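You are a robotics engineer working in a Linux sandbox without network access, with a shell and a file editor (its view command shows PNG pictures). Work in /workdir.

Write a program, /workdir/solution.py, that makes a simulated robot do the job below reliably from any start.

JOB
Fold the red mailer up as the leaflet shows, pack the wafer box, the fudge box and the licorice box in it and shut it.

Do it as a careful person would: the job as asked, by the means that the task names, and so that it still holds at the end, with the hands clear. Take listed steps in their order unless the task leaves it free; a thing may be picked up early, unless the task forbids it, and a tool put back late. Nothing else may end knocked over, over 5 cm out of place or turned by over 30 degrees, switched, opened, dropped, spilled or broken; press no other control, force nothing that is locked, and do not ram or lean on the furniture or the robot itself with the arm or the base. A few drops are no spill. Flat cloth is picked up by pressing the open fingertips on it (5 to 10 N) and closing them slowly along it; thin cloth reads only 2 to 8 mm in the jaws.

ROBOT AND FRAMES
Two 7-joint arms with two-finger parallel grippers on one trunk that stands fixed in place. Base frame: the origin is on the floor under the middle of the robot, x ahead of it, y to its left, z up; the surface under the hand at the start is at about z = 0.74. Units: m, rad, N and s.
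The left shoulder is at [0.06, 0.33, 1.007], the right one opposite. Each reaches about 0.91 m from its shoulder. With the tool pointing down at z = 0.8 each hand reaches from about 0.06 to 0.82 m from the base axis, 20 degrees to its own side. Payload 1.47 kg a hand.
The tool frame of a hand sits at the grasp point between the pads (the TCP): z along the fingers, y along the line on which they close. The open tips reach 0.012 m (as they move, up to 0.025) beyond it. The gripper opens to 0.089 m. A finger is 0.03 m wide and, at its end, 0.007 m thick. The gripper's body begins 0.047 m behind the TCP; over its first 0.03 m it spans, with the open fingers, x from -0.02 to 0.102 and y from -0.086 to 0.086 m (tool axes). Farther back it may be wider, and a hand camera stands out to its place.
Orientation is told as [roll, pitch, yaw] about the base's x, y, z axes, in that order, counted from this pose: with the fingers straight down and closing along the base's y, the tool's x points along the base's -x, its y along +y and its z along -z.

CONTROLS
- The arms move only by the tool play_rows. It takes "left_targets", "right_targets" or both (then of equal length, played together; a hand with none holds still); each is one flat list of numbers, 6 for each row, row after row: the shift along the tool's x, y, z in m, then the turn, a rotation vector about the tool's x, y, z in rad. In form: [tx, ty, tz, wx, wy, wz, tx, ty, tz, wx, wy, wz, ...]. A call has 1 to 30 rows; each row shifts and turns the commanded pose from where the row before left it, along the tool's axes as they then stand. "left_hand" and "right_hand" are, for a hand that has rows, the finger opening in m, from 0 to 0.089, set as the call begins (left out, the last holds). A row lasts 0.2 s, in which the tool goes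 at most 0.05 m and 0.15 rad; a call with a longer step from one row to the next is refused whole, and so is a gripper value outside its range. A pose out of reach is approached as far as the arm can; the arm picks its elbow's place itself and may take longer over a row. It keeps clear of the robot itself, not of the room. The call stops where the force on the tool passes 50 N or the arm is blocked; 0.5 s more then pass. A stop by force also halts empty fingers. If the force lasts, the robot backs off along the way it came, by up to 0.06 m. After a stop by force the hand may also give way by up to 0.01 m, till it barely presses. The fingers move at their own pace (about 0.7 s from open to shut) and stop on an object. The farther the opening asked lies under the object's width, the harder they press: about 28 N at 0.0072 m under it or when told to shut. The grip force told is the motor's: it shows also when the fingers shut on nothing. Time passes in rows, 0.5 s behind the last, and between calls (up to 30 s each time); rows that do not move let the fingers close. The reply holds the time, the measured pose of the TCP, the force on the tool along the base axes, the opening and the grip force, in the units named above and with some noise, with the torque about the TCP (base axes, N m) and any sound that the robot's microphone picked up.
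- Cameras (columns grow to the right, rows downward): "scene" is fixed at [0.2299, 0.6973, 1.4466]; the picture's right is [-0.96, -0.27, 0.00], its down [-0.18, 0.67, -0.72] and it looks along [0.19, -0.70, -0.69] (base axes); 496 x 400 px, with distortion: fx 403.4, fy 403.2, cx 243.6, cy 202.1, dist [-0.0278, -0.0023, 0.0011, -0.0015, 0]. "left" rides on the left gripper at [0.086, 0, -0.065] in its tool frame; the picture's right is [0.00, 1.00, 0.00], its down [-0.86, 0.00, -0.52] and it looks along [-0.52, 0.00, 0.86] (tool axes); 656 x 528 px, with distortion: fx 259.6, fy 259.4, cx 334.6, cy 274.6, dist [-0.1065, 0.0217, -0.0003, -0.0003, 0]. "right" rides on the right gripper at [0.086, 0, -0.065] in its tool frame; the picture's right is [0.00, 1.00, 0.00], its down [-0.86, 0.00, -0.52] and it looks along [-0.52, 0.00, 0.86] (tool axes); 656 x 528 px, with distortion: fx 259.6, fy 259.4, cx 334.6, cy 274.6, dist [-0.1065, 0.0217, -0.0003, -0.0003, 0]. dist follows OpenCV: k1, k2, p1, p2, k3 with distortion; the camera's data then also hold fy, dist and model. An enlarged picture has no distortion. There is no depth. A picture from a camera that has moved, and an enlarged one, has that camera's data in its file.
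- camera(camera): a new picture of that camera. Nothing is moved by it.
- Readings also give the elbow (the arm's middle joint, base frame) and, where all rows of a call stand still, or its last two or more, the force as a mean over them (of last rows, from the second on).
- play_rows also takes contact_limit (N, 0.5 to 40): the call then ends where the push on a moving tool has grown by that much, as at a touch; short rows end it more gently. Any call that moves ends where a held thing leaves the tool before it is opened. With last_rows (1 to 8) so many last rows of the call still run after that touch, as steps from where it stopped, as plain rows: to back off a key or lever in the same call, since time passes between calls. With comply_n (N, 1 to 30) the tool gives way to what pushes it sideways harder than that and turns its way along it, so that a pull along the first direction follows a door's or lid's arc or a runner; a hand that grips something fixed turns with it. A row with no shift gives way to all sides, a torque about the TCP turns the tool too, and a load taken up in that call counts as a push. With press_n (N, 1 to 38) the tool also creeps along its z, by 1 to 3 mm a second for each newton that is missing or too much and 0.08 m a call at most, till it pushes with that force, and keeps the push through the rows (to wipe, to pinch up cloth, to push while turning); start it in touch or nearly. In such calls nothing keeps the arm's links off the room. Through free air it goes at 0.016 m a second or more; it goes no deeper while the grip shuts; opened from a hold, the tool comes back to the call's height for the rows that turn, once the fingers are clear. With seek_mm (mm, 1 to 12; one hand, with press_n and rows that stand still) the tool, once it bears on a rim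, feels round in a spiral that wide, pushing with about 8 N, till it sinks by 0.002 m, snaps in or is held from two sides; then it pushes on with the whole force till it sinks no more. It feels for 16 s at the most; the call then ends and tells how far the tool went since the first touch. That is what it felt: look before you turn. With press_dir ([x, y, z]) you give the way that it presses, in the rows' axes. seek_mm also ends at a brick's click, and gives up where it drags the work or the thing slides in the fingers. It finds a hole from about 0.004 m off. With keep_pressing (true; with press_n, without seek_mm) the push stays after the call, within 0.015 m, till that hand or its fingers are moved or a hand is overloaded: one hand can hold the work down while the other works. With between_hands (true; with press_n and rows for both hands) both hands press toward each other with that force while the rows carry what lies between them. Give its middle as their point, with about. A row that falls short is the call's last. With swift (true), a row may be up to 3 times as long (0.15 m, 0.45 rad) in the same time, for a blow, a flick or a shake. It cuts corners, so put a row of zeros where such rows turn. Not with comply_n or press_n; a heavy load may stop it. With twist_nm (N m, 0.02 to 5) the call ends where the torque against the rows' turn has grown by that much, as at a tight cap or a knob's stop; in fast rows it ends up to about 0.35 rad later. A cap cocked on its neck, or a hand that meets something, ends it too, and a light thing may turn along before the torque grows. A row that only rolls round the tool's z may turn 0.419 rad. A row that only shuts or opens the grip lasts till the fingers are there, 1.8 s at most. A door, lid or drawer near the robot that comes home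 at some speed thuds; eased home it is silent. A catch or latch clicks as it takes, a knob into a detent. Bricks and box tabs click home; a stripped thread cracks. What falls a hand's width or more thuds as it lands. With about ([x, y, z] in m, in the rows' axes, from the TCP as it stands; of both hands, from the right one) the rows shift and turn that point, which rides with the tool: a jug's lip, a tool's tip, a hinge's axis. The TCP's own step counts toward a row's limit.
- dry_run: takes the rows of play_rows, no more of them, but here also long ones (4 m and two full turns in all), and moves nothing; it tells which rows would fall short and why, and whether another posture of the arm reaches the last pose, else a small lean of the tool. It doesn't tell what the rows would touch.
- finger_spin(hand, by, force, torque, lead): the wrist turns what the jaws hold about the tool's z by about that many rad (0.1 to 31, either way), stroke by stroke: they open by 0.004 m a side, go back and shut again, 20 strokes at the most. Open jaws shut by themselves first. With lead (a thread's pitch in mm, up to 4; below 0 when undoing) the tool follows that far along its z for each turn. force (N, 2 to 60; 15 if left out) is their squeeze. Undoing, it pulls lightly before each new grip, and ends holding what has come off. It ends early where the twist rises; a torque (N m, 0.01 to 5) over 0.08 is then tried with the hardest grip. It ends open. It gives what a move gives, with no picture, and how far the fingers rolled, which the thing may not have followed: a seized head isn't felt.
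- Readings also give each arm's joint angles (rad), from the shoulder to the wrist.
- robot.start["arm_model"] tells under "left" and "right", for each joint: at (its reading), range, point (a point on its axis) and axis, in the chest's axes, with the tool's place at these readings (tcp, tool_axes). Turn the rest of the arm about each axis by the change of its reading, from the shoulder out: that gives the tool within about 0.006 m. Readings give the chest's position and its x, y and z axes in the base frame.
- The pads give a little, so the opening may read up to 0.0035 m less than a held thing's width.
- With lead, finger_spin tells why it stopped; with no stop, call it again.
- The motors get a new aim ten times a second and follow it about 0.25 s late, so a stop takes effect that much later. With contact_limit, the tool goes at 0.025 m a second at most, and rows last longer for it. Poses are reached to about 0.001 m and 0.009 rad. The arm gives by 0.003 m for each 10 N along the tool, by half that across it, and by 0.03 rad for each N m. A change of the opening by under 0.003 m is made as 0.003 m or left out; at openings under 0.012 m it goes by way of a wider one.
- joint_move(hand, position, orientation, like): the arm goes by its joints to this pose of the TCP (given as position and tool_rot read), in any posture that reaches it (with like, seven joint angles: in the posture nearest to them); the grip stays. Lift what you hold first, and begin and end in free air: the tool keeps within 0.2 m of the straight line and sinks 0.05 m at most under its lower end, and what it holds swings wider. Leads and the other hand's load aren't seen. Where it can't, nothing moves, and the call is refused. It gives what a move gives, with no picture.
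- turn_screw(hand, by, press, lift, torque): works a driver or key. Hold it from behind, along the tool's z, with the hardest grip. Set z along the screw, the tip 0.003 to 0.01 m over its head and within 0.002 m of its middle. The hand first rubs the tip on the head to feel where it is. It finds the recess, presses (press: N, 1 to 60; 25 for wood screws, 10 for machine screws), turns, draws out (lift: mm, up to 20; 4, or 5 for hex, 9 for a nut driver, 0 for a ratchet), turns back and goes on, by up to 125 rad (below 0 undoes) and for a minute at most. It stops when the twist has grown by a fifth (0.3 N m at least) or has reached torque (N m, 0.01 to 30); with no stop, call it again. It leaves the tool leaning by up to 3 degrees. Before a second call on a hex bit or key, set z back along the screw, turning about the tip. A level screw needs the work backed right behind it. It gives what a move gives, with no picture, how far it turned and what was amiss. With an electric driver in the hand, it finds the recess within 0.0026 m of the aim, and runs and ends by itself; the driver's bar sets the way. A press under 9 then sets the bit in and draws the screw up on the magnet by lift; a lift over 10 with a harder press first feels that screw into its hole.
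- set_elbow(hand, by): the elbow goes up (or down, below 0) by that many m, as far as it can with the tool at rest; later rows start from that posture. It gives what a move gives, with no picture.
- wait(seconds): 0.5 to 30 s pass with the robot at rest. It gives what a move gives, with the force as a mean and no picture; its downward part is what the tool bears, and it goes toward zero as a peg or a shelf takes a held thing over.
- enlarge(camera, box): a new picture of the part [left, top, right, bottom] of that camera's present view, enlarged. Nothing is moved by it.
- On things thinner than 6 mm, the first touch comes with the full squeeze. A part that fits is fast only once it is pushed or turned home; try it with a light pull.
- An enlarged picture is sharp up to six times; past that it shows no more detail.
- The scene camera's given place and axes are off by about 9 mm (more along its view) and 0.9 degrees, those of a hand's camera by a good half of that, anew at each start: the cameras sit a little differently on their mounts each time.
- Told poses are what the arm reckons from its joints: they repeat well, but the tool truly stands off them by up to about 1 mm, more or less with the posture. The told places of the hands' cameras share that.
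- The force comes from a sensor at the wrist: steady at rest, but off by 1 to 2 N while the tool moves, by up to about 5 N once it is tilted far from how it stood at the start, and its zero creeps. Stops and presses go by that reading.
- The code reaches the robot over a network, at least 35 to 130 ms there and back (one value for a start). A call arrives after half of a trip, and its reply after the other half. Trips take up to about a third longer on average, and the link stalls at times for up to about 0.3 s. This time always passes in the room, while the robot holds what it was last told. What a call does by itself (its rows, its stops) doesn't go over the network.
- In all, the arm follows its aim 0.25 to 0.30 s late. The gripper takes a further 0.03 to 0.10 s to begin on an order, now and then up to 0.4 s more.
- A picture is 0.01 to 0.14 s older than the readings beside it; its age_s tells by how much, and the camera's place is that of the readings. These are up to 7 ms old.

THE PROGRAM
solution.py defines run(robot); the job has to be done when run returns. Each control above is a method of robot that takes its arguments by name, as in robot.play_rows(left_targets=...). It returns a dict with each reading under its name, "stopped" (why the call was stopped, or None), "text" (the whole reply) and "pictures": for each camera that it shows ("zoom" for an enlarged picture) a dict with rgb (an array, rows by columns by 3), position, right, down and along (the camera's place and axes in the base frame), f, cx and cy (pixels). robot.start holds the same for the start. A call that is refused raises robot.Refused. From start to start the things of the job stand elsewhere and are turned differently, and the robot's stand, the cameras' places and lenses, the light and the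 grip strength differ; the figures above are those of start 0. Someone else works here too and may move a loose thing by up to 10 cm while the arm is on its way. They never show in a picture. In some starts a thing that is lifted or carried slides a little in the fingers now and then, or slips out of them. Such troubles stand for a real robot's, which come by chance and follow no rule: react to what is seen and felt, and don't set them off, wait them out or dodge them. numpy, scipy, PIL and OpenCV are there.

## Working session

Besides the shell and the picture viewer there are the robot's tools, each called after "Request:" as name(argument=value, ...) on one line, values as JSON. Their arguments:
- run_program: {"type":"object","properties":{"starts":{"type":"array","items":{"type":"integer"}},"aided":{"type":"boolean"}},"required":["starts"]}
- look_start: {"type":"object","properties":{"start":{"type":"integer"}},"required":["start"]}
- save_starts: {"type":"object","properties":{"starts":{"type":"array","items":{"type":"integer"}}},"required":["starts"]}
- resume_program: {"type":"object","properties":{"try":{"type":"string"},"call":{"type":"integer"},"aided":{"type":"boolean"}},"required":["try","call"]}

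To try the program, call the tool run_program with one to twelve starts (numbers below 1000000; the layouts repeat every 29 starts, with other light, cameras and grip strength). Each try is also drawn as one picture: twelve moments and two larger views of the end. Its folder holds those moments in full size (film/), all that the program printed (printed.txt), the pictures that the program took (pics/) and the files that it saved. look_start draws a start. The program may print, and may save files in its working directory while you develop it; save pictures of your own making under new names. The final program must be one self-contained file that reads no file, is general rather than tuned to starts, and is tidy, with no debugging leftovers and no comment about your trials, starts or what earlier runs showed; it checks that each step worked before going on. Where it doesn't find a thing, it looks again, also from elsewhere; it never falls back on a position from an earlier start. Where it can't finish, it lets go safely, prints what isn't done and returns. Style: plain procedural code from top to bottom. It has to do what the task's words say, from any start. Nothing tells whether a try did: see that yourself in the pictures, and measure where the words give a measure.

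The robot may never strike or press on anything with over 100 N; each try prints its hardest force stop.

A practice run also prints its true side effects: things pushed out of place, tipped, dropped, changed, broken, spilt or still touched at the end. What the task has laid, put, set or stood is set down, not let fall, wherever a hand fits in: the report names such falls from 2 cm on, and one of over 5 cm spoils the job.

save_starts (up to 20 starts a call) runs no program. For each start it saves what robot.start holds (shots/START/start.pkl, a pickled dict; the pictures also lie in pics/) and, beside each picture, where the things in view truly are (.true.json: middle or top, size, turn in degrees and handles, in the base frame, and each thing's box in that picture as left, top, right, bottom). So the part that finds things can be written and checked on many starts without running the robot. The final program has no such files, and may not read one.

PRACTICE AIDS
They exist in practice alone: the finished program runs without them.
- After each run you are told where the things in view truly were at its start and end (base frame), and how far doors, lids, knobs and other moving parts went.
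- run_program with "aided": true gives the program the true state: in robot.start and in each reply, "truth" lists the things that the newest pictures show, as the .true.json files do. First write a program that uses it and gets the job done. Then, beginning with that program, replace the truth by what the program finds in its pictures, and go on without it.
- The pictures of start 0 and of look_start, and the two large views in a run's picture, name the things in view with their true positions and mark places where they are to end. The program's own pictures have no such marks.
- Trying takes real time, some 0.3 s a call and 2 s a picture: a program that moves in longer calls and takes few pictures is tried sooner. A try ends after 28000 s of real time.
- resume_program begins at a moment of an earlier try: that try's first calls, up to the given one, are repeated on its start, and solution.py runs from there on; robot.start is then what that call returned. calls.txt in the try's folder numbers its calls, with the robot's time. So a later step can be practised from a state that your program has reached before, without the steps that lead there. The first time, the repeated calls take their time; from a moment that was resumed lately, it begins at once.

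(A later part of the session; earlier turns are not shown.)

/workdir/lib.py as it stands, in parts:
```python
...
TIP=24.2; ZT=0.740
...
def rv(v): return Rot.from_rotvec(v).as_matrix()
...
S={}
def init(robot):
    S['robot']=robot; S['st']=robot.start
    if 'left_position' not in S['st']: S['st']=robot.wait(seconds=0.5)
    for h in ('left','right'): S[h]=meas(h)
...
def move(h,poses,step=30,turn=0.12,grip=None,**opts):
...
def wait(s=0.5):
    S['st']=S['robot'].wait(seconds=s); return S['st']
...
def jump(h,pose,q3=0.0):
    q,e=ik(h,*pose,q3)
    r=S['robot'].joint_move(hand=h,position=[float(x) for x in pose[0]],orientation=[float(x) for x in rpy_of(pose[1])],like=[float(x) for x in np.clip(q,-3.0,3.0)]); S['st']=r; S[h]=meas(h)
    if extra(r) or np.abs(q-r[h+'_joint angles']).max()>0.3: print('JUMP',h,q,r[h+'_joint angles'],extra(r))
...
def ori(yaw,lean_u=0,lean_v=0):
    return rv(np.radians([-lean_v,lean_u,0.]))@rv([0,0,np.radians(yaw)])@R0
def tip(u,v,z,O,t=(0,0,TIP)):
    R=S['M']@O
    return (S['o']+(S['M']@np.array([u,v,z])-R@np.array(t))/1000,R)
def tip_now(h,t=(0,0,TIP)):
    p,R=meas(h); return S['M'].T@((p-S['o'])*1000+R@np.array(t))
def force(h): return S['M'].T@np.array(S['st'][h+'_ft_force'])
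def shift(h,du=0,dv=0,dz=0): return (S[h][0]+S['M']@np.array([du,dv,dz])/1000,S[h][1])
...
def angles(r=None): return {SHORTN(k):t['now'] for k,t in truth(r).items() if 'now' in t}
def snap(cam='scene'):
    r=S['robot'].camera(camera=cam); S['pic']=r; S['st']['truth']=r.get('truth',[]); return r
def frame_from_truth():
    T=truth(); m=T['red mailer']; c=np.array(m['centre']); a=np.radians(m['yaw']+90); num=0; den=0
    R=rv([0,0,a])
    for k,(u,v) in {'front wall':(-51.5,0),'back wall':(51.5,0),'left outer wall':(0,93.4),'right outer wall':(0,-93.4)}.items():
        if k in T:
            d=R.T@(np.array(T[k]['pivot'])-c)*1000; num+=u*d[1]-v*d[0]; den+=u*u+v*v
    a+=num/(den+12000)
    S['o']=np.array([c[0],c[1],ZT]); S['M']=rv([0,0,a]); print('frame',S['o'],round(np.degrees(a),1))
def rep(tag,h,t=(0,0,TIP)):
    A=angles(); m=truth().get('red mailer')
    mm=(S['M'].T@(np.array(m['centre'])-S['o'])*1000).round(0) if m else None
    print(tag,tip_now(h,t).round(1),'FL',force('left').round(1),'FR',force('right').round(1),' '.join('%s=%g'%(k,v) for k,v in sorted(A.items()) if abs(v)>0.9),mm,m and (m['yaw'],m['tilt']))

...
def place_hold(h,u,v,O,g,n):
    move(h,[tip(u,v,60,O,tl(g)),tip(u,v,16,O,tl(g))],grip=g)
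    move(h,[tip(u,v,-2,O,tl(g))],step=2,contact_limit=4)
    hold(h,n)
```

Request:
run_program(starts=[4], aided=true)

```text
start 4: the program ran to its end; ended at 66 s after 32 calls; force stops 0; side effects: treat box is still touched; picture: runs/017_start4/film.png
truly, at the start (base frame, m): red mailer middle [0.41, 0.077, 0.741], turned -91.0 degrees; wafer box middle [0.384, -0.244, 0.758], turned 83.0 degrees; red mailer inside top [0.414, 0.077, 0.743], turned -91.0 degrees; fudge box middle [0.469, -0.247, 0.759], turned 88.0 degrees; licorice box middle [0.554, -0.25, 0.758], turned 93.0 degrees; red mailer back wall middle [0.493, 0.075, 0.741], turned to -0.0 degrees (shut 90.0, open 0.0); treat board middle [0.469, -0.247, 0.744], turned 88.0 degrees; red mailer left back ear middle [0.495, 0.187, 0.741], turned to 0.0 degrees (shut 90.0, open 0.0); red mailer left outer wall middle [0.413, 0.202, 0.741], turned to -0.0 degrees (shut 90.0, open 0.0); red mailer lid middle [0.575, 0.073, 0.741], turned to -0.0 degrees (shut 90.0, open 0.0); red mailer front wall middle [0.328, 0.079, 0.741], turned to 0.0 degrees (shut 90.0, open 0.0); red mailer right back ear middle [0.489, -0.038, 0.741], turned to 0.0 degrees (shut 90.0, open 0.0); red mailer right outer wall middle [0.407, -0.048, 0.741], turned to -0.0 degrees (shut 90.0, open 0.0); red mailer left wall top middle [0.414, 0.237, 0.741], turned to -0.0 degrees (shut 90.0, open 0.0); red mailer left lid wing middle [0.577, 0.178, 0.741], turned to 0.0 degrees (shut 90.0, open 0.0); red mailer left front ear middle [0.331, 0.191, 0.741], turned to -0.0 degrees (shut 90.0, open 0.0)
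truly, at the end (base frame, m): red mailer middle [0.434, 0.142, 0.741], turned -93.0 degrees; wafer box middle [0.384, -0.244, 0.758], turned 83.0 degrees; red mailer inside top [0.438, 0.142, 0.743], turned -93.0 degrees; fudge box middle [0.469, -0.247, 0.759], turned 88.0 degrees; licorice box middle [0.554, -0.25, 0.758], turned 93.0 degrees; red mailer back wall middle [0.517, 0.138, 0.742], turned to 0.0 degrees (shut 90.0, open 0.0); red mailer right outer wall middle [0.428, 0.017, 0.742], turned to 0.0 degrees (shut 90.0, open 0.0); red mailer front wall middle [0.351, 0.146, 0.742], turned to 0.1 degrees (shut 90.0, open 0.0); red mailer right back ear middle [0.51, 0.026, 0.742], turned to 0.0 degrees (shut 90.0, open 0.0); red mailer right front ear middle [0.348, 0.033, 0.742], turned to 0.0 degrees (shut 90.0, open 0.0); red mailer right wall top middle [0.427, -0.018, 0.742], turned to -0.0 degrees (shut 90.0, open 0.0); red mailer left outer wall middle [0.44, 0.267, 0.742], turned to 0.1 degrees (shut 90.0, open 0.0); red mailer right inner wall middle [0.425, -0.051, 0.742], turned to -0.0 degrees (shut 90.0, open 0.0); red mailer lid middle [0.598, 0.135, 0.742], turned to -0.0 degrees (shut 90.0, open 0.0); red mailer left back ear middle [0.521, 0.251, 0.742], turned to 0.0 degrees (shut 90.0, open 0.0); red mailer left front ear middle [0.358, 0.258, 0.742], turned to 0.0 degrees (shut 90.0, open 0.0)
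truly, parts that move: red mailer back wall turns from 90 (shut) to 0 (open) degrees: -0 at the start, -0 to -0 on the way, 0 at the end; red mailer left back ear turns from 90 (shut) to 0 (open) degrees: 0 at the start, 0 to 0 on the way, 0 at the end; red mailer left outer wall turns from 90 (shut) to 0 (open) degrees: -0 at the start, -0 to 0.1 on the way, 0.1 at the end; red mailer lid turns from 90 (shut) to 0 (open) degrees: -0 at the start, -0 to -0 on the way, -0 at the end; red mailer front wall turns from 90 (shut) to 0 (open) degrees: 0 at the start, 0 to 0.1 on the way, 0.1 at the end; red mailer right back ear turns from 90 (shut) to 0 (open) degrees: 0 at the start, 0 to 0 on the way, 0 at the end; red mailer right outer wall turns from 90 (shut) to 0 (open) degrees: -0 at the start, -0 to 0.1 on the way, 0 at the end; red mailer left wall top turns from 90 (shut) to 0 (open) degrees: -0 at the start, -0 to -0 on the way, 0 at the end
frame [0.41  0.077 0.74 ] -1.3
pressed [10.5 -2.6  2.1] FL [-7.1  3.4 20.2] FR [ 0.1 -0.1 -0.1]  [1. 0. 1.] (-91.0, 0)
dragged [13.5 -7.2  1.6] FL [-4.2 -7.6 20.9] FR [0.  0.2 0.1]  [  4. -20.   1.] (-93.0, 0)
TEXT stopped in row 2 (left hand): the held thing left the tool; the commanded pose is now the measured one
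frame [0.433 0.141 0.74 ] -2.8
table [278.7  31.   11.3] FL [-0.8  0.3  0.7] FR [-4.3 -6.8 24.9]  [1. 1. 1.] (-93.0, 0)
edge [262.2  30.4  12.2] FL [-0.4  0.4  0. ] FR [-4.2 -6.6 25. ]  [1. 1. 1.] (-93.0, 0)
th0 [260.8  30.9  12.5] FL [-0.3  0.2 -0.2] FR [-4.2 -6.3 25. ]  [1. 1. 1.] (-93.0, 0)
th3 [259.9  30.3  23.2] FL [-0.5  0.2 -0.1] FR [-4.  -6.6 24.9]  [1. 1. 1.] (-93.0, 0)
th8 [257.2  30.4  41.9] FL [-0.4  0.2  0. ] FR [-4.1 -6.7 25. ]  [1. 1. 1.] (-93.0, 0)
th15 [252.4  29.9  66.4] FL [-0.3  0.1  0. ] FR [-3.9 -6.3 24.8]  [1. 1. 1.] (-93.0, 0)
th30 [231.9  30.4 116.5] FL [-0.5  0.1  0. ] FR [-3.9 -6.4 24.6]  [1. 1. 1.] (-93.0, 0)
th45 [198.9  30.4 160.2] FL [-0.2  0.4  0. ] FR [-3.8 -6.3 24.7]  [1. 1. 1.] (-93.0, 0)
th60 [155.7  30.8 193.1] FL [-0.3  0.2 -0.1] FR [-3.8 -6.1 24.7]  [1. 1. 1.] (-93.0, 0)
th75 [105.4  30.9 214.4] FL [-0.4  0.3  0.1] FR [-3.5 -6.2 24.5]  [1. 1. 1.] (-93.0, 0)
th90 [ 52.1  30.5 221.9] FL [-0.2  0.3  0.3] FR [-3.8 -6.2 24.5]  [1. 1. 1.] (-93.0, 0)
released [162.6  31.2 220.6] FL [-0.5  0.4  0.1] FR [-3.8 -6.  25.1]  [1. 1. 1.] (-93.0, 0)
```

```bash
cd /workdir && cat runs/017_start4/calls.txt | cut -c1-200 | head -14; ls runs/017_start4/film runs/017_start4/pics | head -40
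```

```text
1 0.1 s camera
2 4.5 s joint_move
3 7.4 s play_rows
4 10.0 s play_rows
5 12.2 s play_rows
6 16.5 s play_rows
7 17.5 s play_rows
8 20.6 s play_rows
9 20.8 s camera
10 23.2 s play_rows
11 29.2 s joint_move
12 31.1 s play_rows
13 33.0 s play_rows
14 35.3 s play_rows
runs/017_start4/film:
00_0s.png
01_7s.png
02_21s.png
03_29s.png
04_35s.png
05_44s.png
06_51s.png
07_53s.png
08_59s.png
09_64s.png
10_66s.png
11_66s.png

runs/017_start4/pics:
000_left.json
000_left.png
000_right.json
000_right.png
000_scene.json
000_scene.png
001_left.json
001_left.png
011_scene.json
011_scene.png
024_scene.json
024_scene.png
031_scene.json
031_scene.png
038_scene.json
038_scene.png
040_scene.json
040_scene.png
```

View /workdir/runs/017_start4/film.png

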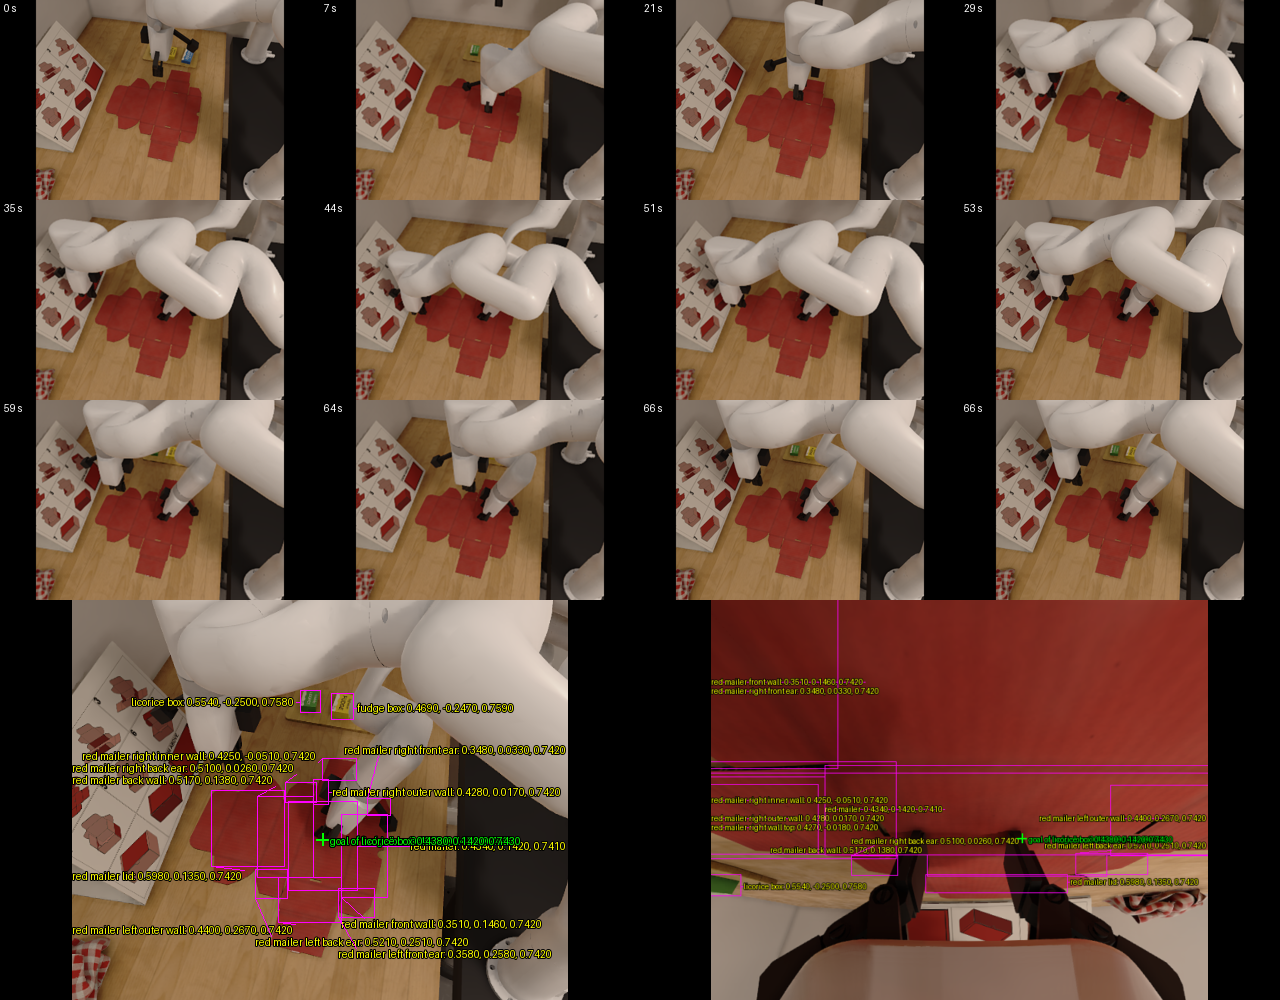

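```bash
cd /workdir && cat > e1.py <<'EOF'
def run(robot):
    init(robot); snap('scene'); frame_from_truth()
    O=ori(0,2,0); jump('left',tip(100,20,200,O,NXm)); move('left',[tip(278,20,120,O,NXm)],grip=0)
    jump('right',tip(15,-25,150,ori(0,-25,0)))
    place_hold('right',15,-25,ori(0,-25,0),50,20)
    N=NXm
    move('left',[tip(278,20,12,O,N)])
    move('left',[tip(278,20,-3,O,N)],step=2,contact_limit=2)
    z0=tip_now('left',N)[2]; rep('table','left',N)
    move('left',[tip(278,20,z0+1,O,N)])
    move('left',[tip(262,20,z0+1,O,N)],step=1,contact_limit=3)
    u0=tip_now('left',N)[0]; snap('scene'); rep('edge','left',N)
    r=u0-51.5-2
    for th in (0,3,8,15,30,45,60,75,90):
        a=np.radians(th); rr=r-min(th,8)/8*1.0
        move('left',[tip(51.5+rr*np.cos(b),20,z0+1+rr*np.sin(b),O,N) for b in np.linspace(S.get('a',0),a,6)[1:]],step=10); S['a']=a
        rep('th%d'%th,'left',N)
        if th in (30,90): snap('scene')
    move('left',[shift('left',du=110)]); snap('scene'); rep('released','left',N)
EOF
cat lib.py e1.py > solution.py; python3 -m py_compile solution.py
```

```text
(no output)
```

Request:
resume_program(try="017_start4", call=8, aided=true)

```text
start 4: the program ran to its end; ended at 71 s after 25 calls; force stops 0; side effects: treat box is still touched; picture: runs/018_start4/film.png
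truly, at the start (base frame, m): red mailer middle [0.41, 0.077, 0.741], turned -91.0 degrees; wafer box middle [0.384, -0.244, 0.758], turned 83.0 degrees; red mailer inside top [0.414, 0.077, 0.743], turned -91.0 degrees; fudge box middle [0.469, -0.247, 0.759], turned 88.0 degrees; licorice box middle [0.554, -0.25, 0.758], turned 93.0 degrees; red mailer back wall middle [0.493, 0.075, 0.741], turned to -0.0 degrees (shut 90.0, open 0.0); treat board middle [0.469, -0.247, 0.744], turned 88.0 degrees; red mailer left back ear middle [0.495, 0.187, 0.741], turned to 0.0 degrees (shut 90.0, open 0.0); red mailer left outer wall middle [0.413, 0.202, 0.741], turned to -0.0 degrees (shut 90.0, open 0.0); red mailer lid middle [0.575, 0.073, 0.741], turned to -0.0 degrees (shut 90.0, open 0.0); red mailer front wall middle [0.328, 0.079, 0.741], turned to 0.0 degrees (shut 90.0, open 0.0); red mailer right back ear middle [0.489, -0.038, 0.741], turned to 0.0 degrees (shut 90.0, open 0.0); red mailer right outer wall middle [0.407, -0.048, 0.741], turned to -0.0 degrees (shut 90.0, open 0.0); red mailer left wall top middle [0.414, 0.237, 0.741], turned to -0.0 degrees (shut 90.0, open 0.0); red mailer left lid wing middle [0.577, 0.178, 0.741], turned to 0.0 degrees (shut 90.0, open 0.0); red mailer left front ear middle [0.331, 0.191, 0.741], turned to -0.0 degrees (shut 90.0, open 0.0)
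truly, at the end (base frame, m): red mailer middle [0.434, 0.142, 0.741], turned -93.0 degrees; wafer box middle [0.384, -0.244, 0.758], turned 83.0 degrees; red mailer inside top [0.438, 0.142, 0.743], turned -93.0 degrees; fudge box middle [0.469, -0.247, 0.759], turned 88.0 degrees; licorice box middle [0.554, -0.25, 0.758], turned 93.0 degrees; red mailer back wall middle [0.517, 0.138, 0.741], turned to 0.0 degrees (shut 90.0, open 0.0); red mailer front wall middle [0.351, 0.146, 0.742], turned to 0.1 degrees (shut 90.0, open 0.0); red mailer right outer wall middle [0.428, 0.017, 0.742], turned to 0.0 degrees (shut 90.0, open 0.0); red mailer right back ear middle [0.51, 0.026, 0.742], turned to 0.0 degrees (shut 90.0, open 0.0); red mailer right front ear middle [0.347, 0.033, 0.742], turned to 0.0 degrees (shut 90.0, open 0.0); red mailer right wall top middle [0.427, -0.018, 0.742], turned to -0.0 degrees (shut 90.0, open 0.0); red mailer left outer wall middle [0.44, 0.267, 0.742], turned to 0.1 degrees (shut 90.0, open 0.0); red mailer left back ear middle [0.521, 0.251, 0.742], turned to 0.0 degrees (shut 90.0, open 0.0); red mailer lid middle [0.598, 0.135, 0.742], turned to 0.0 degrees (shut 90.0, open 0.0); red mailer left front ear middle [0.358, 0.258, 0.742], turned to 0.0 degrees (shut 90.0, open 0.0); red mailer right inner wall middle [0.425, -0.052, 0.742], turned to -0.0 degrees (shut 90.0, open 0.0)
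truly, parts that move: red mailer back wall turns from 90 (shut) to 0 (open) degrees: -0 at the start, -0 to -0 on the way, 0 at the end; red mailer left back ear turns from 90 (shut) to 0 (open) degrees: 0 at the start, 0 to 0 on the way, 0 at the end; red mailer left outer wall turns from 90 (shut) to 0 (open) degrees: -0 at the start, -0 to 0.1 on the way, 0.1 at the end; red mailer lid turns from 90 (shut) to 0 (open) degrees: -0 at the start, -0 to -0 on the way, 0 at the end; red mailer front wall turns from 90 (shut) to 0 (open) degrees: 0 at the start, 0 to 0.1 on the way, 0.1 at the end; red mailer right back ear turns from 90 (shut) to 0 (open) degrees: 0 at the start, 0 to 0 on the way, 0 at the end; red mailer right outer wall turns from 90 (shut) to 0 (open) degrees: -0 at the start, -0 to 0.1 on the way, 0 at the end; red mailer left wall top turns from 90 (shut) to 0 (open) degrees: -0 at the start, -0 to -0 on the way, 0 at the end
frame [0.433 0.141 0.74 ] -2.8
table [276.9  20.1   2.9] FL [-0.3  0.1  0. ] FR [-4.1 -4.7 19.2]  [1. 1. 1.] (-93.0, 0)
edge [263.3  20.5   4.8] FL [-0.1  0.2  0. ] FR [-4.  -4.4 18.8]  [1. 1. 1.] (-93.0, 0)
th0 [263.2  20.5   4.6] FL [-0.2  0.2  0. ] FR [-3.9 -4.6 18.9]  [1. 1. 1.] (-93.0, 0)
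th3 [261.8  20.   15.5] FL [-0.6  0.1 -0.3] FR [-4.  -4.4 18.7]  [1. 1. 1.] (-93.0, 0)
th8 [259.2  20.3  34.1] FL [-0.3  0.1  0. ] FR [-3.7 -4.5 18.8]  [1. 1. 1.] (-93.0, 0)
th15 [254.4  20.6  58.7] FL [-0.1  0.2  0. ] FR [-3.8 -4.3 18.7]  [1. 1. 1.] (-93.0, 0)
th30 [233.4  19.9 109.3] FL [-0.3  0.2  0.1] FR [-3.9 -4.3 18.8]  [1. 1. 1.] (-93.0, 0)
th45 [200.   20.3 151.9] FL [-0.6  0.1  0.3] FR [-3.6 -4.2 18.4]  [1. 1. 1.] (-93.0, 0)
th60 [156.9  19.8 185.5] FL [-0.3  0.1  0.2] FR [-3.8 -4.3 18.9]  [1. 1. 1.] (-93.0, 0)
th75 [106.7  20.3 205.6] FL [-0.3  0.3  0.1] FR [-3.6 -4.3 18.6]  [1. 1. 1.] (-93.0, 0)
th90 [ 53.   19.7 213.3] FL [-0.1  0.3  0.2] FR [-3.7 -4.2 18.9]  [1. 1. 1.] (-93.0, 0)
released [162.8  20.7 213.3] FL [-0.7  0.1  0.5] FR [-4.4 -4.9 20.4]  [1. 1. 1.] (-93.0, 0)
```

```bash
cd /workdir && cat runs/018_start4/calls.txt | cut -c1-100 | sed -n 8,20p; cat > e1.py <<'EOF'
def run(robot):
    init(robot); S['o']=np.array([0.433,0.141,ZT]); S['M']=rv([0,0,np.radians(-2.8)])
    O=ori(0,2,0); N=NXm
    def pr(tag): print(tag,'cmd',(S['M'].T@((S['left'][0]-S['o'])*1000+S['left'][1]@N)).round(1),'meas',tip_now('left',N).round(1),force('left').round(1),S['st']['stopped'])
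    pr('begin')
    for lim,st in ((2,2),(4,2),(6,2),(4,1),(3,0.5)):
        move('left',[tip(278,20,8,O,N)]); 
        move('left',[tip(278,20,-4,O,N)],step=st,contact_limit=lim); pr('lim %g step %g'%(lim,st))
    for z in (4,2,1,0,-1,-2,-3,-2,-1,0,1,2):
        move('left',[tip(278,20,z,O,N)]); pr('z')
EOF
cat lib.py e1.py > solution.py; python3 -m py_compile solution.py
```

```text
8 20.6 s play_rows
9 20.8 s camera
10 25.2 s joint_move
11 27.7 s play_rows
12 33.6 s joint_move
13 35.5 s play_rows
14 37.5 s play_rows
15 39.8 s play_rows
16 41.4 s play_rows
17 43.4 s play_rows
18 44.2 s play_rows
19 48.3 s play_rows
20 48.4 s camera
```

Request:
resume_program(try="018_start4", call=16, aided=true)

```text
start 4: the program ran to its end; ended at 68 s after 22 calls; force stops 0; side effects: treat box is still touched; treat box flap is still touched; picture: runs/019_start4/film.png
truly, at the start (base frame, m): red mailer middle [0.41, 0.077, 0.741], turned -91.0 degrees; wafer box middle [0.384, -0.244, 0.758], turned 83.0 degrees; red mailer inside top [0.414, 0.077, 0.743], turned -91.0 degrees; fudge box middle [0.469, -0.247, 0.759], turned 88.0 degrees; licorice box middle [0.554, -0.25, 0.758], turned 93.0 degrees; red mailer back wall middle [0.493, 0.075, 0.741], turned to -0.0 degrees (shut 90.0, open 0.0); treat board middle [0.469, -0.247, 0.744], turned 88.0 degrees; red mailer left back ear middle [0.495, 0.187, 0.741], turned to 0.0 degrees (shut 90.0, open 0.0); red mailer left outer wall middle [0.413, 0.202, 0.741], turned to -0.0 degrees (shut 90.0, open 0.0); red mailer lid middle [0.575, 0.073, 0.741], turned to -0.0 degrees (shut 90.0, open 0.0); red mailer front wall middle [0.328, 0.079, 0.741], turned to 0.0 degrees (shut 90.0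, open 0.0); red mailer right back ear middle [0.489, -0.038, 0.741], turned to 0.0 degrees (shut 90.0, open 0.0); red mailer right outer wall middle [0.407, -0.048, 0.741], turned to -0.0 degrees (shut 90.0, open 0.0); red mailer left wall top middle [0.414, 0.237, 0.741], turned to -0.0 degrees (shut 90.0, open 0.0); red mailer left lid wing middle [0.577, 0.178, 0.741], turned to 0.0 degrees (shut 90.0, open 0.0); red mailer left front ear middle [0.331, 0.191, 0.741], turned to -0.0 degrees (shut 90.0, open 0.0)
truly, at the end (base frame, m): red mailer middle [0.434, 0.142, 0.741], turned -93.0 degrees; red mailer inside top [0.438, 0.142, 0.743], turned -93.0 degrees; licorice box middle [0.554, -0.25, 0.758], turned 93.0 degrees; red mailer tuck flap middle [0.676, 0.131, 0.742], turned to -0.1 degrees (shut 90.0, open 0.0); red mailer back wall middle [0.517, 0.138, 0.742], turned to 0.0 degrees (shut 90.0, open 0.0); red mailer front wall middle [0.351, 0.146, 0.742], turned to 0.1 degrees (shut 90.0, open 0.0); red mailer lid middle [0.598, 0.134, 0.742], turned to 0.0 degrees (shut 90.0, open 0.0); red mailer right outer wall middle [0.428, 0.017, 0.742], turned to 0.0 degrees (shut 90.0, open 0.0); red mailer right back ear middle [0.51, 0.026, 0.742], turned to 0.0 degrees (shut 90.0, open 0.0); red mailer right front ear middle [0.347, 0.033, 0.742], turned to 0.0 degrees (shut 90.0, open 0.0); red mailer left lid wing middle [0.603, 0.239, 0.742], turned to 0.0 degrees (shut 90.0, open 0.0); red mailer right wall top middle [0.427, -0.018, 0.742], turned to -0.0 degrees (shut 90.0, open 0.0); mailer leaflet middle [0.84, 0.137, 0.873], turned -87.0 degrees; red mailer left outer wall middle [0.44, 0.267, 0.742], turned to 0.1 degrees (shut 90.0, open 0.0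); red mailer left back ear middle [0.521, 0.251, 0.742], turned to 0.0 degrees (shut 90.0, open 0.0); red mailer right lid wing middle [0.593, 0.029, 0.742], turned to 0.0 degrees (shut 90.0, open 0.0)
truly, parts that move: red mailer back wall turns from 90 (shut) to 0 (open) degrees: -0 at the start, -0 to -0 on the way, 0 at the end; red mailer left back ear turns from 90 (shut) to 0 (open) degrees: 0 at the start, 0 to 0 on the way, 0 at the end; red mailer left outer wall turns from 90 (shut) to 0 (open) degrees: -0 at the start, -0 to 0.1 on the way, 0.1 at the end; red mailer lid turns from 90 (shut) to 0 (open) degrees: -0 at the start, -0 to -0 on the way, 0 at the end; red mailer front wall turns from 90 (shut) to 0 (open) degrees: 0 at the start, 0 to 0.1 on the way, 0.1 at the end; red mailer right back ear turns from 90 (shut) to 0 (open) degrees: 0 at the start, 0 to 0 on the way, 0 at the end; red mailer right outer wall turns from 90 (shut) to 0 (open) degrees: -0 at the start, -0 to -0 on the way, 0 at the end; red mailer left wall top turns from 90 (shut) to 0 (open) degrees: -0 at the start, -0 to -0 on the way, 0 at the end
begin cmd [276.9  20.5  11. ] meas [276.9  20.5  11. ] [-0.4  0.2 -0.2] None
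lim 2 step 2 cmd [278.6  19.7   3. ] meas [278.6  19.7   3. ] [-0.3  0.2  0.1] stopped in row 6 (left hand): the force on the tool changed by as much as was asked; the commanded pose now lies on the row's line, as far along as the tool got
lim 4 step 2 cmd [277.3  19.6   3. ] meas [277.3  19.6   3. ] [-0.2  0.2  0.2] stopped in row 5 (left hand): the force on the tool changed by as much as was asked; the commanded pose now lies on the row's line, as far along as the tool got
lim 6 step 2 cmd [278.9  20.3   2.6] meas [278.9  20.3   2.6] [-0.4  0.6  0.5] stopped in row 6 (left hand): the force on the tool changed by as much as was asked; the commanded pose now lies on the row's line, as far along as the tool got
lim 4 step 1 cmd [277.1  20.    2.8] meas [277.1  20.    2.8] [-0.3  0.1  0.1] stopped in row 10 (left hand): the force on the tool changed by as much as was asked; the commanded pose now lies on the row's line, as far along as the tool got
lim 3 step 0.5 cmd [277.7  20.1   2.9] meas [277.7  20.1   2.9] [-0.6  0.4  0.6] stopped in row 17 (left hand): the force on the tool changed by as much as was asked; the commanded pose now lies on the row's line, as far along as the tool got
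z cmd [278.  20.   4.] meas [278.8  20.2   2.7] [-0.3  0.2  0.1] None
z cmd [278.  20.   2.] meas [278.7  20.1   2.6] [-0.   0.4  1. ] None
z cmd [278.  20.   1.] meas [278.7  20.1   2.5] [-1.1  0.8  3.1] None
z cmd [278.  20.  -0.] meas [278.7  20.1   2.5] [-2.3  1.1  4.7] None
z cmd [278.  20.  -1.] meas [278.7  20.1   2.5] [-3.3  1.2  6.1] None
z cmd [278.  20.  -2.] meas [278.7  20.1   2.4] [-4.3  1.5  7.7] None
z cmd [278.  20.  -3.] meas [278.8  20.1   2.4] [-5.   1.8  8.9] None
z cmd [278.  20.  -2.] meas [278.8  20.1   2.4] [-4.4  1.6  7.7] None
z cmd [278.  20.  -1.] meas [278.8  20.1   2.5] [-3.2  1.2  6.3] None
z cmd [278.  20.  -0.] meas [278.8  20.1   2.5] [-2.2  1.1  4.8] None
z cmd [278.  20.   1.] meas [278.8  20.1   2.5] [-1.2  0.8  3.1] None
z cmd [278.  20.   2.] meas [278.9  20.1   2.6] [-0.   0.5  1.9] None
```

```bash
cd /workdir && cat >> lib.py <<'EOF'
def lead(O,d): return (15.4*np.sign(O[:,0]@np.array(d,float)),0,TIP)
EOF
cat > e1.py <<'EOF'
def run(robot):
    init(robot); S['o']=np.array([0.434,0.142,ZT]); S['M']=rv([0,0,np.radians(-2.8)])
    O=ori(0,-1,0); N=lead(O,(-1,0,0))
    move('left',[tip(277,20,12,O,N)])
    move('left',[tip(277,20,-4,O,N)],step=2,contact_limit=2)
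    z0=tip_now('left',N)[2]; rep('table','left',N)
    move('left',[tip(277,20,z0+1,O,N)]); rep('up','left',N)
    move('left',[tip(262,20,z0+1,O,N)],step=1,contact_limit=3)
    u0=tip_now('left',N)[0]; snap('scene'); rep('edge','left',N)
    r=u0-51.5-2.5
    for th in (0,3,8,15,30,45,60,75,90):
        a=np.radians(th); rr=r-min(th,8)/8*1.0
        move('left',[tip(51.5+rr*np.cos(b),20,z0+1+rr*np.sin(b),O,N) for b in np.linspace(S.get('a',0),a,6)[1:]],step=10); S['a']=a
        rep('th%d'%th,'left',N)
        if th in (30,90): snap('scene')
    move('left',[shift('left',du=110)]); snap('scene'); rep('released','left',N)
EOF
cat lib.py e1.py > solution.py; python3 -m py_compile solution.py
```

```text
(no output)
```

Request:
resume_program(try="018_start4", call=16, aided=true)

```text
start 4: the program ran to its end; ended at 71 s after 18 calls; force stops 0; side effects: treat box is still touched; picture: runs/020_start4/film.png
truly, at the start (base frame, m): red mailer middle [0.41, 0.077, 0.741], turned -91.0 degrees; wafer box middle [0.384, -0.244, 0.758], turned 83.0 degrees; red mailer inside top [0.414, 0.077, 0.743], turned -91.0 degrees; fudge box middle [0.469, -0.247, 0.759], turned 88.0 degrees; licorice box middle [0.554, -0.25, 0.758], turned 93.0 degrees; red mailer back wall middle [0.493, 0.075, 0.741], turned to -0.0 degrees (shut 90.0, open 0.0); treat board middle [0.469, -0.247, 0.744], turned 88.0 degrees; red mailer left back ear middle [0.495, 0.187, 0.741], turned to 0.0 degrees (shut 90.0, open 0.0); red mailer left outer wall middle [0.413, 0.202, 0.741], turned to -0.0 degrees (shut 90.0, open 0.0); red mailer lid middle [0.575, 0.073, 0.741], turned to -0.0 degrees (shut 90.0, open 0.0); red mailer front wall middle [0.328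, 0.079, 0.741], turned to 0.0 degrees (shut 90.0, open 0.0); red mailer right back ear middle [0.489, -0.038, 0.741], turned to 0.0 degrees (shut 90.0, open 0.0); red mailer right outer wall middle [0.407, -0.048, 0.741], turned to -0.0 degrees (shut 90.0, open 0.0); red mailer left wall top middle [0.414, 0.237, 0.741], turned to -0.0 degrees (shut 90.0, open 0.0); red mailer left lid wing middle [0.577, 0.178, 0.741], turned to 0.0 degrees (shut 90.0, open 0.0); red mailer left front ear middle [0.331, 0.191, 0.741], turned to -0.0 degrees (shut 90.0, open 0.0)
truly, at the end (base frame, m): red mailer middle [0.434, 0.142, 0.741], turned -93.0 degrees; red mailer inside top [0.438, 0.142, 0.743], turned -93.0 degrees; fudge box middle [0.469, -0.247, 0.759], turned 88.0 degrees; licorice box middle [0.554, -0.25, 0.758], turned 93.0 degrees; red mailer back wall middle [0.517, 0.138, 0.741], turned to -0.0 degrees (shut 90.0, open 0.0); red mailer front wall middle [0.351, 0.146, 0.742], turned to 0.1 degrees (shut 90.0, open 0.0); red mailer right outer wall middle [0.428, 0.017, 0.742], turned to 0.0 degrees (shut 90.0, open 0.0); red mailer right back ear middle [0.51, 0.026, 0.742], turned to 0.0 degrees (shut 90.0, open 0.0); red mailer right front ear middle [0.347, 0.033, 0.742], turned to 0.0 degrees (shut 90.0, open 0.0); red mailer right wall top middle [0.427, -0.018, 0.742], turned to -0.0 degrees (shut 90.0, open 0.0); red mailer left outer wall middle [0.439, 0.267, 0.742], turned to 0.1 degrees (shut 90.0, open 0.0); red mailer left back ear middle [0.52, 0.251, 0.742], turned to 0.0 degrees (shut 90.0, open 0.0); red mailer lid middle [0.598, 0.135, 0.742], turned to 0.4 degrees (shut 90.0, open 0.0); red mailer left front ear middle [0.357, 0.258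, 0.742], turned to 0.0 degrees (shut 90.0, open 0.0); red mailer right inner wall middle [0.425, -0.052, 0.742], turned to -0.0 degrees (shut 90.0, open 0.0); red mailer right lid wing middle [0.593, 0.03, 0.742], turned to -0.1 degrees (shut 90.0, open 0.0)
truly, parts that move: red mailer back wall turns from 90 (shut) to 0 (open) degrees: -0 at the start, -0 to 7.9 on the way, -0 at the end; red mailer left back ear turns from 90 (shut) to 0 (open) degrees: 0 at the start, 0 to 0 on the way, 0 at the end; red mailer left outer wall turns from 90 (shut) to 0 (open) degrees: -0 at the start, -0 to 0.1 on the way, 0.1 at the end; red mailer lid turns from 90 (shut) to 0 (open) degrees: -0 at the start, -0 to 8.8 on the way, 0.4 at the end; red mailer front wall turns from 90 (shut) to 0 (open) degrees: 0 at the start, 0 to 0.1 on the way, 0.1 at the end; red mailer right back ear turns from 90 (shut) to 0 (open) degrees: 0 at the start, 0 to 0 on the way, 0 at the end; red mailer right outer wall turns from 90 (shut) to 0 (open) degrees: -0 at the start, -0 to -0 on the way, 0 at the end; red mailer left wall top turns from 90 (shut) to 0 (open) degrees: -0 at the start, -0 to -0 on the way, -0 at the end
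table [277.3  20.2   0.1] FL [-0.5  0.2  0.1] FR [-4.  -4.8 19.1]  [0. 0. 1.] (-93.0, 0)
up [277.1  20.    0.6] FL [-0.5  0.2  0.1] FR [-4.2 -4.6 18.8]  [0. 0. 1.] (-93.0, 0)
edge [270.2  20.2   1.3] FL [1.2 0.3 0.1] FR [-3.9 -4.4 18.9]  [0. 0. 1.] (-93.0, 0)
th0 [270.1  20.2   1.6] FL [4.4 0.7 0.1] FR [-4.  -4.6 19.1]  [0. 0. 1.] (-93.0, 0)
th3 [269.7  20.5  13.7] FL [ 4.2  0.5 -0.1] FR [-4.1 -4.6 18.9] back=1.8 lid=2.1 [0. 0. 1.] (-93.0, 0)
th8 [267.5  20.4  31.9] FL [4.9 0.9 0.3] FR [-4.1 -4.2 19. ] back=4.3 lid=4.8 tuckflap=1.4 [0. 0. 1.] (-93.0, 0)
th15 [261.8  20.6  57.6] FL [4.4 1.  0.7] FR [-4.4 -4.7 19.6] back=7.9 lid=8.8 tuckflap=3.3 [0. 0. 1.] (-93.0, 0)
th30 [238.3  19.6 108.7] FL [-0.5  0.3  0.1] FR [-3.8 -4.4 18.8]  [0. 0. 1.] (-93.0, 0)
th45 [204.4  19.1 153. ] FL [-0.3  0.2  0. ] FR [-4.2 -4.8 20.2]  [0. 0. 1.] (-93.0, 0)
th60 [159.   19.  187.1] FL [-0.5  0.3  0.1] FR [-3.9 -4.6 20.1]  [0. 0. 1.] (-93.0, 0)
th75 [107.6  19.1 208.5] FL [-0.4  0.3 -0.2] FR [-4.  -4.6 20. ]  [0. 0. 1.] (-93.0, 0)
th90 [ 52.2  18.8 216.4] FL [-0.5 -0.   0.2] FR [-4.1 -4.3 19.9]  [0. 0. 1.] (-93.0, 0)
released [162.3  19.4 216.4] FL [-0.7  0.4  0.2] FR [-4.6 -4.5 20.7]  [0. 0. 1.] (-93.0, 0)
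```

```bash
cd /workdir && cat > e1.py <<'EOF'
def endpos():
    A=angles(); a=np.radians(np.cumsum([A.get('back',0),A.get('lid',0),A.get('tuckflap',0)]))
    L=np.array([63.1,100,56]); return 51.5+L@np.cos(a),1.5+L@np.sin(a)
def run(robot):
    init(robot); S['o']=np.array([0.434,0.142,ZT]); S['M']=rv([0,0,np.radians(-2.8)])
    O=ori(0,-1,0); N=lead(O,(-1,0,0))
    move('left',[tip(277,20,12,O,N)])
    move('left',[tip(277,20,-4,O,N)],step=2,contact_limit=2)
    z0=tip_now('left',N)[2]
    move('left',[tip(277,20,z0+1,O,N)])
    move('left',[tip(262,20,z0+1,O,N)],step=1,contact_limit=3)
    u0=tip_now('left',N)[0]; rep('edge','left',N); snap('left')
    r=u0-51.5
    path=[tip(u0+2,20,z0,O,N),tip(u0-2,20,z0,O,N),tip(u0-3.5,20,z0+0.3,O,N)]
    for th in (2,5,8,11,14,17,20,23,26,29,32,35):
        a=np.radians(th); rr=r-3.5-min(th,20)/20*2.0
        path.append(tip(51.5+rr*np.cos(a),20,z0+0.3+rr*np.sin(a),O,N))
    move('left',path); rep('stage1','left',N)
    move('left',[shift('left',du=45)]); rep('released','left',N)
    ue,ze=endpos(); print(ue,ze)
    if ze<12: return
    d=min(20,ze-5)
    move('left',[tip(ue+10,20,100,O,N),tip(ue+10,20,ze-d,O,N)])
    move('left',[tip(ue-10,20,ze-d,O,N)],step=2,contact_limit=2); rep('touch2','left',N)
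    a0=np.degrees(np.arctan2(ze,ue-51.5)); r=np.hypot(ue-51.5,ze)-4
    for th in (30,50,70,90,100):
        move('left',[tip(51.5+r*np.cos(b),20,-d+r*np.sin(b),O,N) for b in np.radians(np.linspace(a0,th,8)[1:])],step=10); a0=th
        snap('scene'); rep('th%d'%th,'left',N)
    move('left',[shift('left',du=130)]); snap('scene'); rep('released','left',N); wait(5); rep('5s','left',N)
EOF
cat lib.py e1.py > solution.py; python3 -m py_compile solution.py
```

```text
(no output)
```

Request:
resume_program(try="018_start4", call=16, aided=true)

```text
start 4: the program ran to its end; ended at 54 s after 7 calls; force stops 0; side effects: treat box is still touched; picture: runs/021_start4/film.png
truly, at the start (base frame, m): red mailer middle [0.41, 0.077, 0.741], turned -91.0 degrees; wafer box middle [0.384, -0.244, 0.758], turned 83.0 degrees; red mailer inside top [0.414, 0.077, 0.743], turned -91.0 degrees; fudge box middle [0.469, -0.247, 0.759], turned 88.0 degrees; licorice box middle [0.554, -0.25, 0.758], turned 93.0 degrees; red mailer back wall middle [0.493, 0.075, 0.741], turned to -0.0 degrees (shut 90.0, open 0.0); treat board middle [0.469, -0.247, 0.744], turned 88.0 degrees; red mailer left back ear middle [0.495, 0.187, 0.741], turned to 0.0 degrees (shut 90.0, open 0.0); red mailer left outer wall middle [0.413, 0.202, 0.741], turned to -0.0 degrees (shut 90.0, open 0.0); red mailer lid middle [0.575, 0.073, 0.741], turned to -0.0 degrees (shut 90.0, open 0.0); red mailer front wall middle [0.328, 0.079, 0.741], turned to 0.0 degrees (shut 90.0, open 0.0); red mailer right back ear middle [0.489, -0.038, 0.741], turned to 0.0 degrees (shut 90.0, open 0.0); red mailer right outer wall middle [0.407, -0.048, 0.741], turned to -0.0 degrees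 (shut 90.0, open 0.0); red mailer left wall top middle [0.414, 0.237, 0.741], turned to -0.0 degrees (shut 90.0, open 0.0); red mailer left lid wing middle [0.577, 0.178, 0.741], turned to 0.0 degrees (shut 90.0, open 0.0); red mailer left front ear middle [0.331, 0.191, 0.741], turned to -0.0 degrees (shut 90.0, open 0.0)
truly, at the end (base frame, m): red mailer middle [0.434, 0.142, 0.741], turned -92.0 degrees; red mailer inside top [0.438, 0.142, 0.743], turned -92.0 degrees; licorice box middle [0.554, -0.25, 0.758], turned 93.0 degrees; red mailer back wall middle [0.517, 0.139, 0.741], turned to -0.0 degrees (shut 90.0, open 0.0); red mailer front wall middle [0.351, 0.146, 0.742], turned to 0.1 degrees (shut 90.0, open 0.0); red mailer right outer wall middle [0.428, 0.017, 0.742], turned to 0.0 degrees (shut 90.0, open 0.0); red mailer right back ear middle [0.51, 0.026, 0.742], turned to 0.0 degrees (shut 90.0, open 0.0); red mailer right front ear middle [0.347, 0.033, 0.742], turned to 0.0 degrees (shut 90.0, open 0.0); mailer leaflet middle [0.841, 0.137, 0.873], turned -87.0 degrees; red mailer right wall top middle [0.427, -0.017, 0.742], turned to -0.0 degrees (shut 90.0, open 0.0); red mailer tuck flap middle [0.675, 0.132, 0.747], turned to 0.3 degrees (shut 90.0, open 0.0); red mailer left outer wall middle [0.439, 0.267, 0.742], turned to 0.0 degrees (shut 90.0, open 0.0); red mailer left back ear middle [0.52, 0.251, 0.742], turned to 0.0 degrees (shut 90.0, open 0.0); red mailer lid middle [0.598, 0.135, 0.743], turned to 2.2 degrees (shut 90.0, open 0.0); red mailer left front ear middle [0.357, 0.258, 0.742], turned to 0.0 degrees (shut 90.0, open 0.0); red mailer right inner wall middle [0.425, -0.051, 0.742], turned to -0.0 degrees (shut 90.0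, open 0.0)
truly, parts that move: red mailer back wall turns from 90 (shut) to 0 (open) degrees: -0 at the start, -0 to -0 on the way, -0 at the end; red mailer left back ear turns from 90 (shut) to 0 (open) degrees: 0 at the start, 0 to 0 on the way, 0 at the end; red mailer left outer wall turns from 90 (shut) to 0 (open) degrees: -0 at the start, -0 to 0.1 on the way, 0 at the end; red mailer lid turns from 90 (shut) to 0 (open) degrees: -0 at the start, -0 to 2.2 on the way, 2.2 at the end; red mailer front wall turns from 90 (shut) to 0 (open) degrees: 0 at the start, 0 to 0.1 on the way, 0.1 at the end; red mailer right back ear turns from 90 (shut) to 0 (open) degrees: 0 at the start, 0 to 0 on the way, 0 at the end; red mailer right outer wall turns from 90 (shut) to 0 (open) degrees: -0 at the start, -0 to -0 on the way, 0 at the end; red mailer left wall top turns from 90 (shut) to 0 (open) degrees: -0 at the start, -0 to -0 on the way, -0 at the end
edge [270.2  20.2   1.3] FL [1.2 0.3 0.1] FR [-3.9 -4.4 18.9]  [0. 0. 1.] (-93.0, 0)
stage1 [226.5  19.6 122.5] FL [-0.2  0.2  0.1] FR [-4.1 -4.7 20.2] lid=2.2 [0. 0. 1.] (-92.0, 0)
released [271.9  19.  122.9] FL [-0.5  0.1  0.3] FR [-4.1 -4.6 20.1] lid=2.2 [0. 0. 1.] (-92.0, 0)
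270.47299204964617 7.78146660121081
```

```bash
cd /workdir && python3 - <<'EOF'
s=open('e1.py').read()
s=s.replace("rr=r-3.5-min(th,20)/20*2.0","rr=r-3.5-min(th,20)/20*1.5")
s=s.replace("path.append(tip(51.5+rr*np.cos(a),20,z0+0.3+rr*np.sin(a),O,N))","path.append(tip(51.5+rr*np.cos(a),20,z0+0.3+rr*np.sin(a),ori(0,-1-th-min(th*0.3,6),0),N))")
s=s.replace("""    move('left',path); rep('stage1','left',N)
    move('left',[shift('left',du=45)]); rep('released','left',N)""","""    for i,j in ((0,7),(7,9),(9,11),(11,13),(13,15)):
        move('left',path[i:j]); rep('stage1','left',N)
    p=tip_now('left',N); move('left',[shift('left',du=15,dz=15),tip(p[0]+30,20,p[2]+30,O,N)]); rep('released','left',N)""")
open('e1.py','w').write(s)
EOF
cat lib.py e1.py > solution.py; python3 -m py_compile solution.py
```

```text
(no output)
```

Request:
resume_program(try="018_start4", call=16, aided=true)

```text
start 4: the program ran to its end; ended at 57 s after 11 calls; force stops 0; side effects: treat box is still touched; picture: runs/022_start4/film.png
truly, at the start (base frame, m): red mailer middle [0.41, 0.077, 0.741], turned -91.0 degrees; wafer box middle [0.384, -0.244, 0.758], turned 83.0 degrees; red mailer inside top [0.414, 0.077, 0.743], turned -91.0 degrees; fudge box middle [0.469, -0.247, 0.759], turned 88.0 degrees; licorice box middle [0.554, -0.25, 0.758], turned 93.0 degrees; red mailer back wall middle [0.493, 0.075, 0.741], turned to -0.0 degrees (shut 90.0, open 0.0); treat board middle [0.469, -0.247, 0.744], turned 88.0 degrees; red mailer left back ear middle [0.495, 0.187, 0.741], turned to 0.0 degrees (shut 90.0, open 0.0); red mailer left outer wall middle [0.413, 0.202, 0.741], turned to -0.0 degrees (shut 90.0, open 0.0); red mailer lid middle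 [0.575, 0.073, 0.741], turned to -0.0 degrees (shut 90.0, open 0.0); red mailer front wall middle [0.328, 0.079, 0.741], turned to 0.0 degrees (shut 90.0, open 0.0); red mailer right back ear middle [0.489, -0.038, 0.741], turned to 0.0 degrees (shut 90.0, open 0.0); red mailer right outer wall middle [0.407, -0.048, 0.741], turned to -0.0 degrees (shut 90.0, open 0.0); red mailer left wall top middle [0.414, 0.237, 0.741], turned to -0.0 degrees (shut 90.0, open 0.0); red mailer left lid wing middle [0.577, 0.178, 0.741], turned to 0.0 degrees (shut 90.0, open 0.0); red mailer left front ear middle [0.331, 0.191, 0.741], turned to -0.0 degrees (shut 90.0, open 0.0)
truly, at the end (base frame, m): red mailer middle [0.433, 0.142, 0.741], turned -92.0 degrees; red mailer inside top [0.437, 0.142, 0.743], turned -92.0 degrees; licorice box middle [0.554, -0.25, 0.758], turned 93.0 degrees; red mailer back wall middle [0.517, 0.139, 0.741], turned to -0.0 degrees (shut 90.0, open 0.0); red mailer front wall middle [0.351, 0.146, 0.742], turned to 0.1 degrees (shut 90.0, open 0.0); red mailer right outer wall middle [0.428, 0.017, 0.742], turned to 0.0 degrees (shut 90.0, open 0.0); red mailer right back ear middle [0.51, 0.026, 0.742], turned to 0.0 degrees (shut 90.0, open 0.0); red mailer right front ear middle [0.347, 0.033, 0.742], turned to 0.0 degrees (shut 90.0, open 0.0); red mailer right wall top middle [0.427, -0.018, 0.742], turned to -0.0 degrees (shut 90.0, open 0.0); red mailer left outer wall middle [0.439, 0.267, 0.742], turned to 0.0 degrees (shut 90.0, open 0.0); mailer leaflet middle [0.841, 0.137, 0.873], turned -87.0 degrees; red mailer left back ear middle [0.52, 0.251, 0.742], turned to 0.0 degrees (shut 90.0, open 0.0); red mailer lid middle [0.598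, 0.135, 0.742], turned to 0.4 degrees (shut 90.0, open 0.0); red mailer left front ear middle [0.357, 0.258, 0.742], turned to 0.0 degrees (shut 90.0, open 0.0); red mailer right inner wall middle [0.425, -0.052, 0.742], turned to -0.0 degrees (shut 90.0, open 0.0); red mailer tuck flap middle [0.675, 0.132, 0.743], turned to 0.2 degrees (shut 90.0, open 0.0)
truly, parts that move: red mailer back wall turns from 90 (shut) to 0 (open) degrees: -0 at the start, -0 to 8.7 on the way, -0 at the end; red mailer left back ear turns from 90 (shut) to 0 (open) degrees: 0 at the start, 0 to 0 on the way, 0 at the end; red mailer left outer wall turns from 90 (shut) to 0 (open) degrees: -0 at the start, -0 to 0.1 on the way, 0 at the end; red mailer lid turns from 90 (shut) to 0 (open) degrees: -0 at the start, -0 to 10 on the way, 0.4 at the end; red mailer front wall turns from 90 (shut) to 0 (open) degrees: 0 at the start, 0 to 0.1 on the way, 0.1 at the end; red mailer right back ear turns from 90 (shut) to 0 (open) degrees: 0 at the start, 0 to 0 on the way, 0 at the end; red mailer right outer wall turns from 90 (shut) to 0 (open) degrees: -0 at the start, -0 to -0 on the way, 0 at the end; red mailer left wall top turns from 90 (shut) to 0 (open) degrees: -0 at the start, -0 to -0 on the way, -0 at the end
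edge [270.2  20.2   1.3] FL [1.2 0.3 0.1] FR [-3.9 -4.4 18.9]  [0. 0. 1.] (-93.0, 0)
stage1 [265.6  20.8  42.9] FL [4.8 0.1 0.2] FR [-4.5 -5.7 20.7] back=5.7 lid=6.5 tuckflap=2.9 [-1. -0.  1.] (-92.0, 0)
stage1 [259.4  20.7  64.7] FL [4.9 0.6 0.6] FR [-4.2 -5.2 20. ] back=8.7 lid=10 tuckflap=4.4 [-1. -0.  1.] (-92.0, 0)
stage1 [248.6  20.5  83.4] FL [ 0.1  0.  -0.1] FR [-4.1 -4.8 20.1]  [-1. -0.  1.] (-92.0, 0)
stage1 [238.9  19.5 104.1] FL [-0.3  0.2  0.3] FR [-4.2 -5.  20.1]  [-1. -0.  1.] (-92.0, 0)
stage1 [227.4  19.1 123.3] FL [-0.2  0.3  0. ] FR [-3.9 -5.1 19.9]  [-1. -0.  1.] (-92.0, 0)
released [257.9  18.7 153.8] FL [-0.1  0.4  0.2] FR [-4.3 -5.3 20.5]  [-1. -0.  1.] (-92.0, 0)
270.5944925550082 2.78454594030592
```

```bash
cd /workdir && cat > e1.py <<'EOF'
def test(tag,O,N,g):
    move('left',[tip(250,10,60,O,N)],grip=g); move('left',[tip(276,10,12,O,N)])
    move('left',[tip(276,10,-4,O,N)],step=2,contact_limit=2)
    z0=tip_now('left',N)[2]
    move('left',[tip(276,10,z0+1,O,N)]); f0=force('left')
    move('left',[tip(262,10,z0+1,O,N)],step=1,contact_limit=3)
    u0=tip_now('left',N)[0]; print(tag,'z0',z0.round(1),'u0',u0.round(1))
    for dv in (0,3,6,10,14,18):
        move('left',[tip(u0-4,10+dv,z0+0.8,O,N)],step=1); print('  ',tip_now('left',N).round(1),(force('left')-f0).round(1))
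    move('left',[tip(u0+4,28,z0+2,O,N),tip(u0+4,28,60,O,N)])
def run(robot):
    init(robot); S['o']=np.array([0.434,0.142,ZT]); S['M']=rv([0,0,np.radians(-2.8)])
    O=ori(0,-1,0); N=lead(O,(-1,0,0))
    test('narrow',O,N,0)
    move('left',[tip(240,10,60,O,N)])
    O=ori(90,5,0); s=np.sign(O[0,1]); test('pad',O,(0,s*25,22.8),50)
    O=ori(90,-3,0); test('outer',O,(0,-s*6,24.2),0)
EOF
cat lib.py e1.py > solution.py; python3 -m py_compile solution.py
```

```text
(no output)
```

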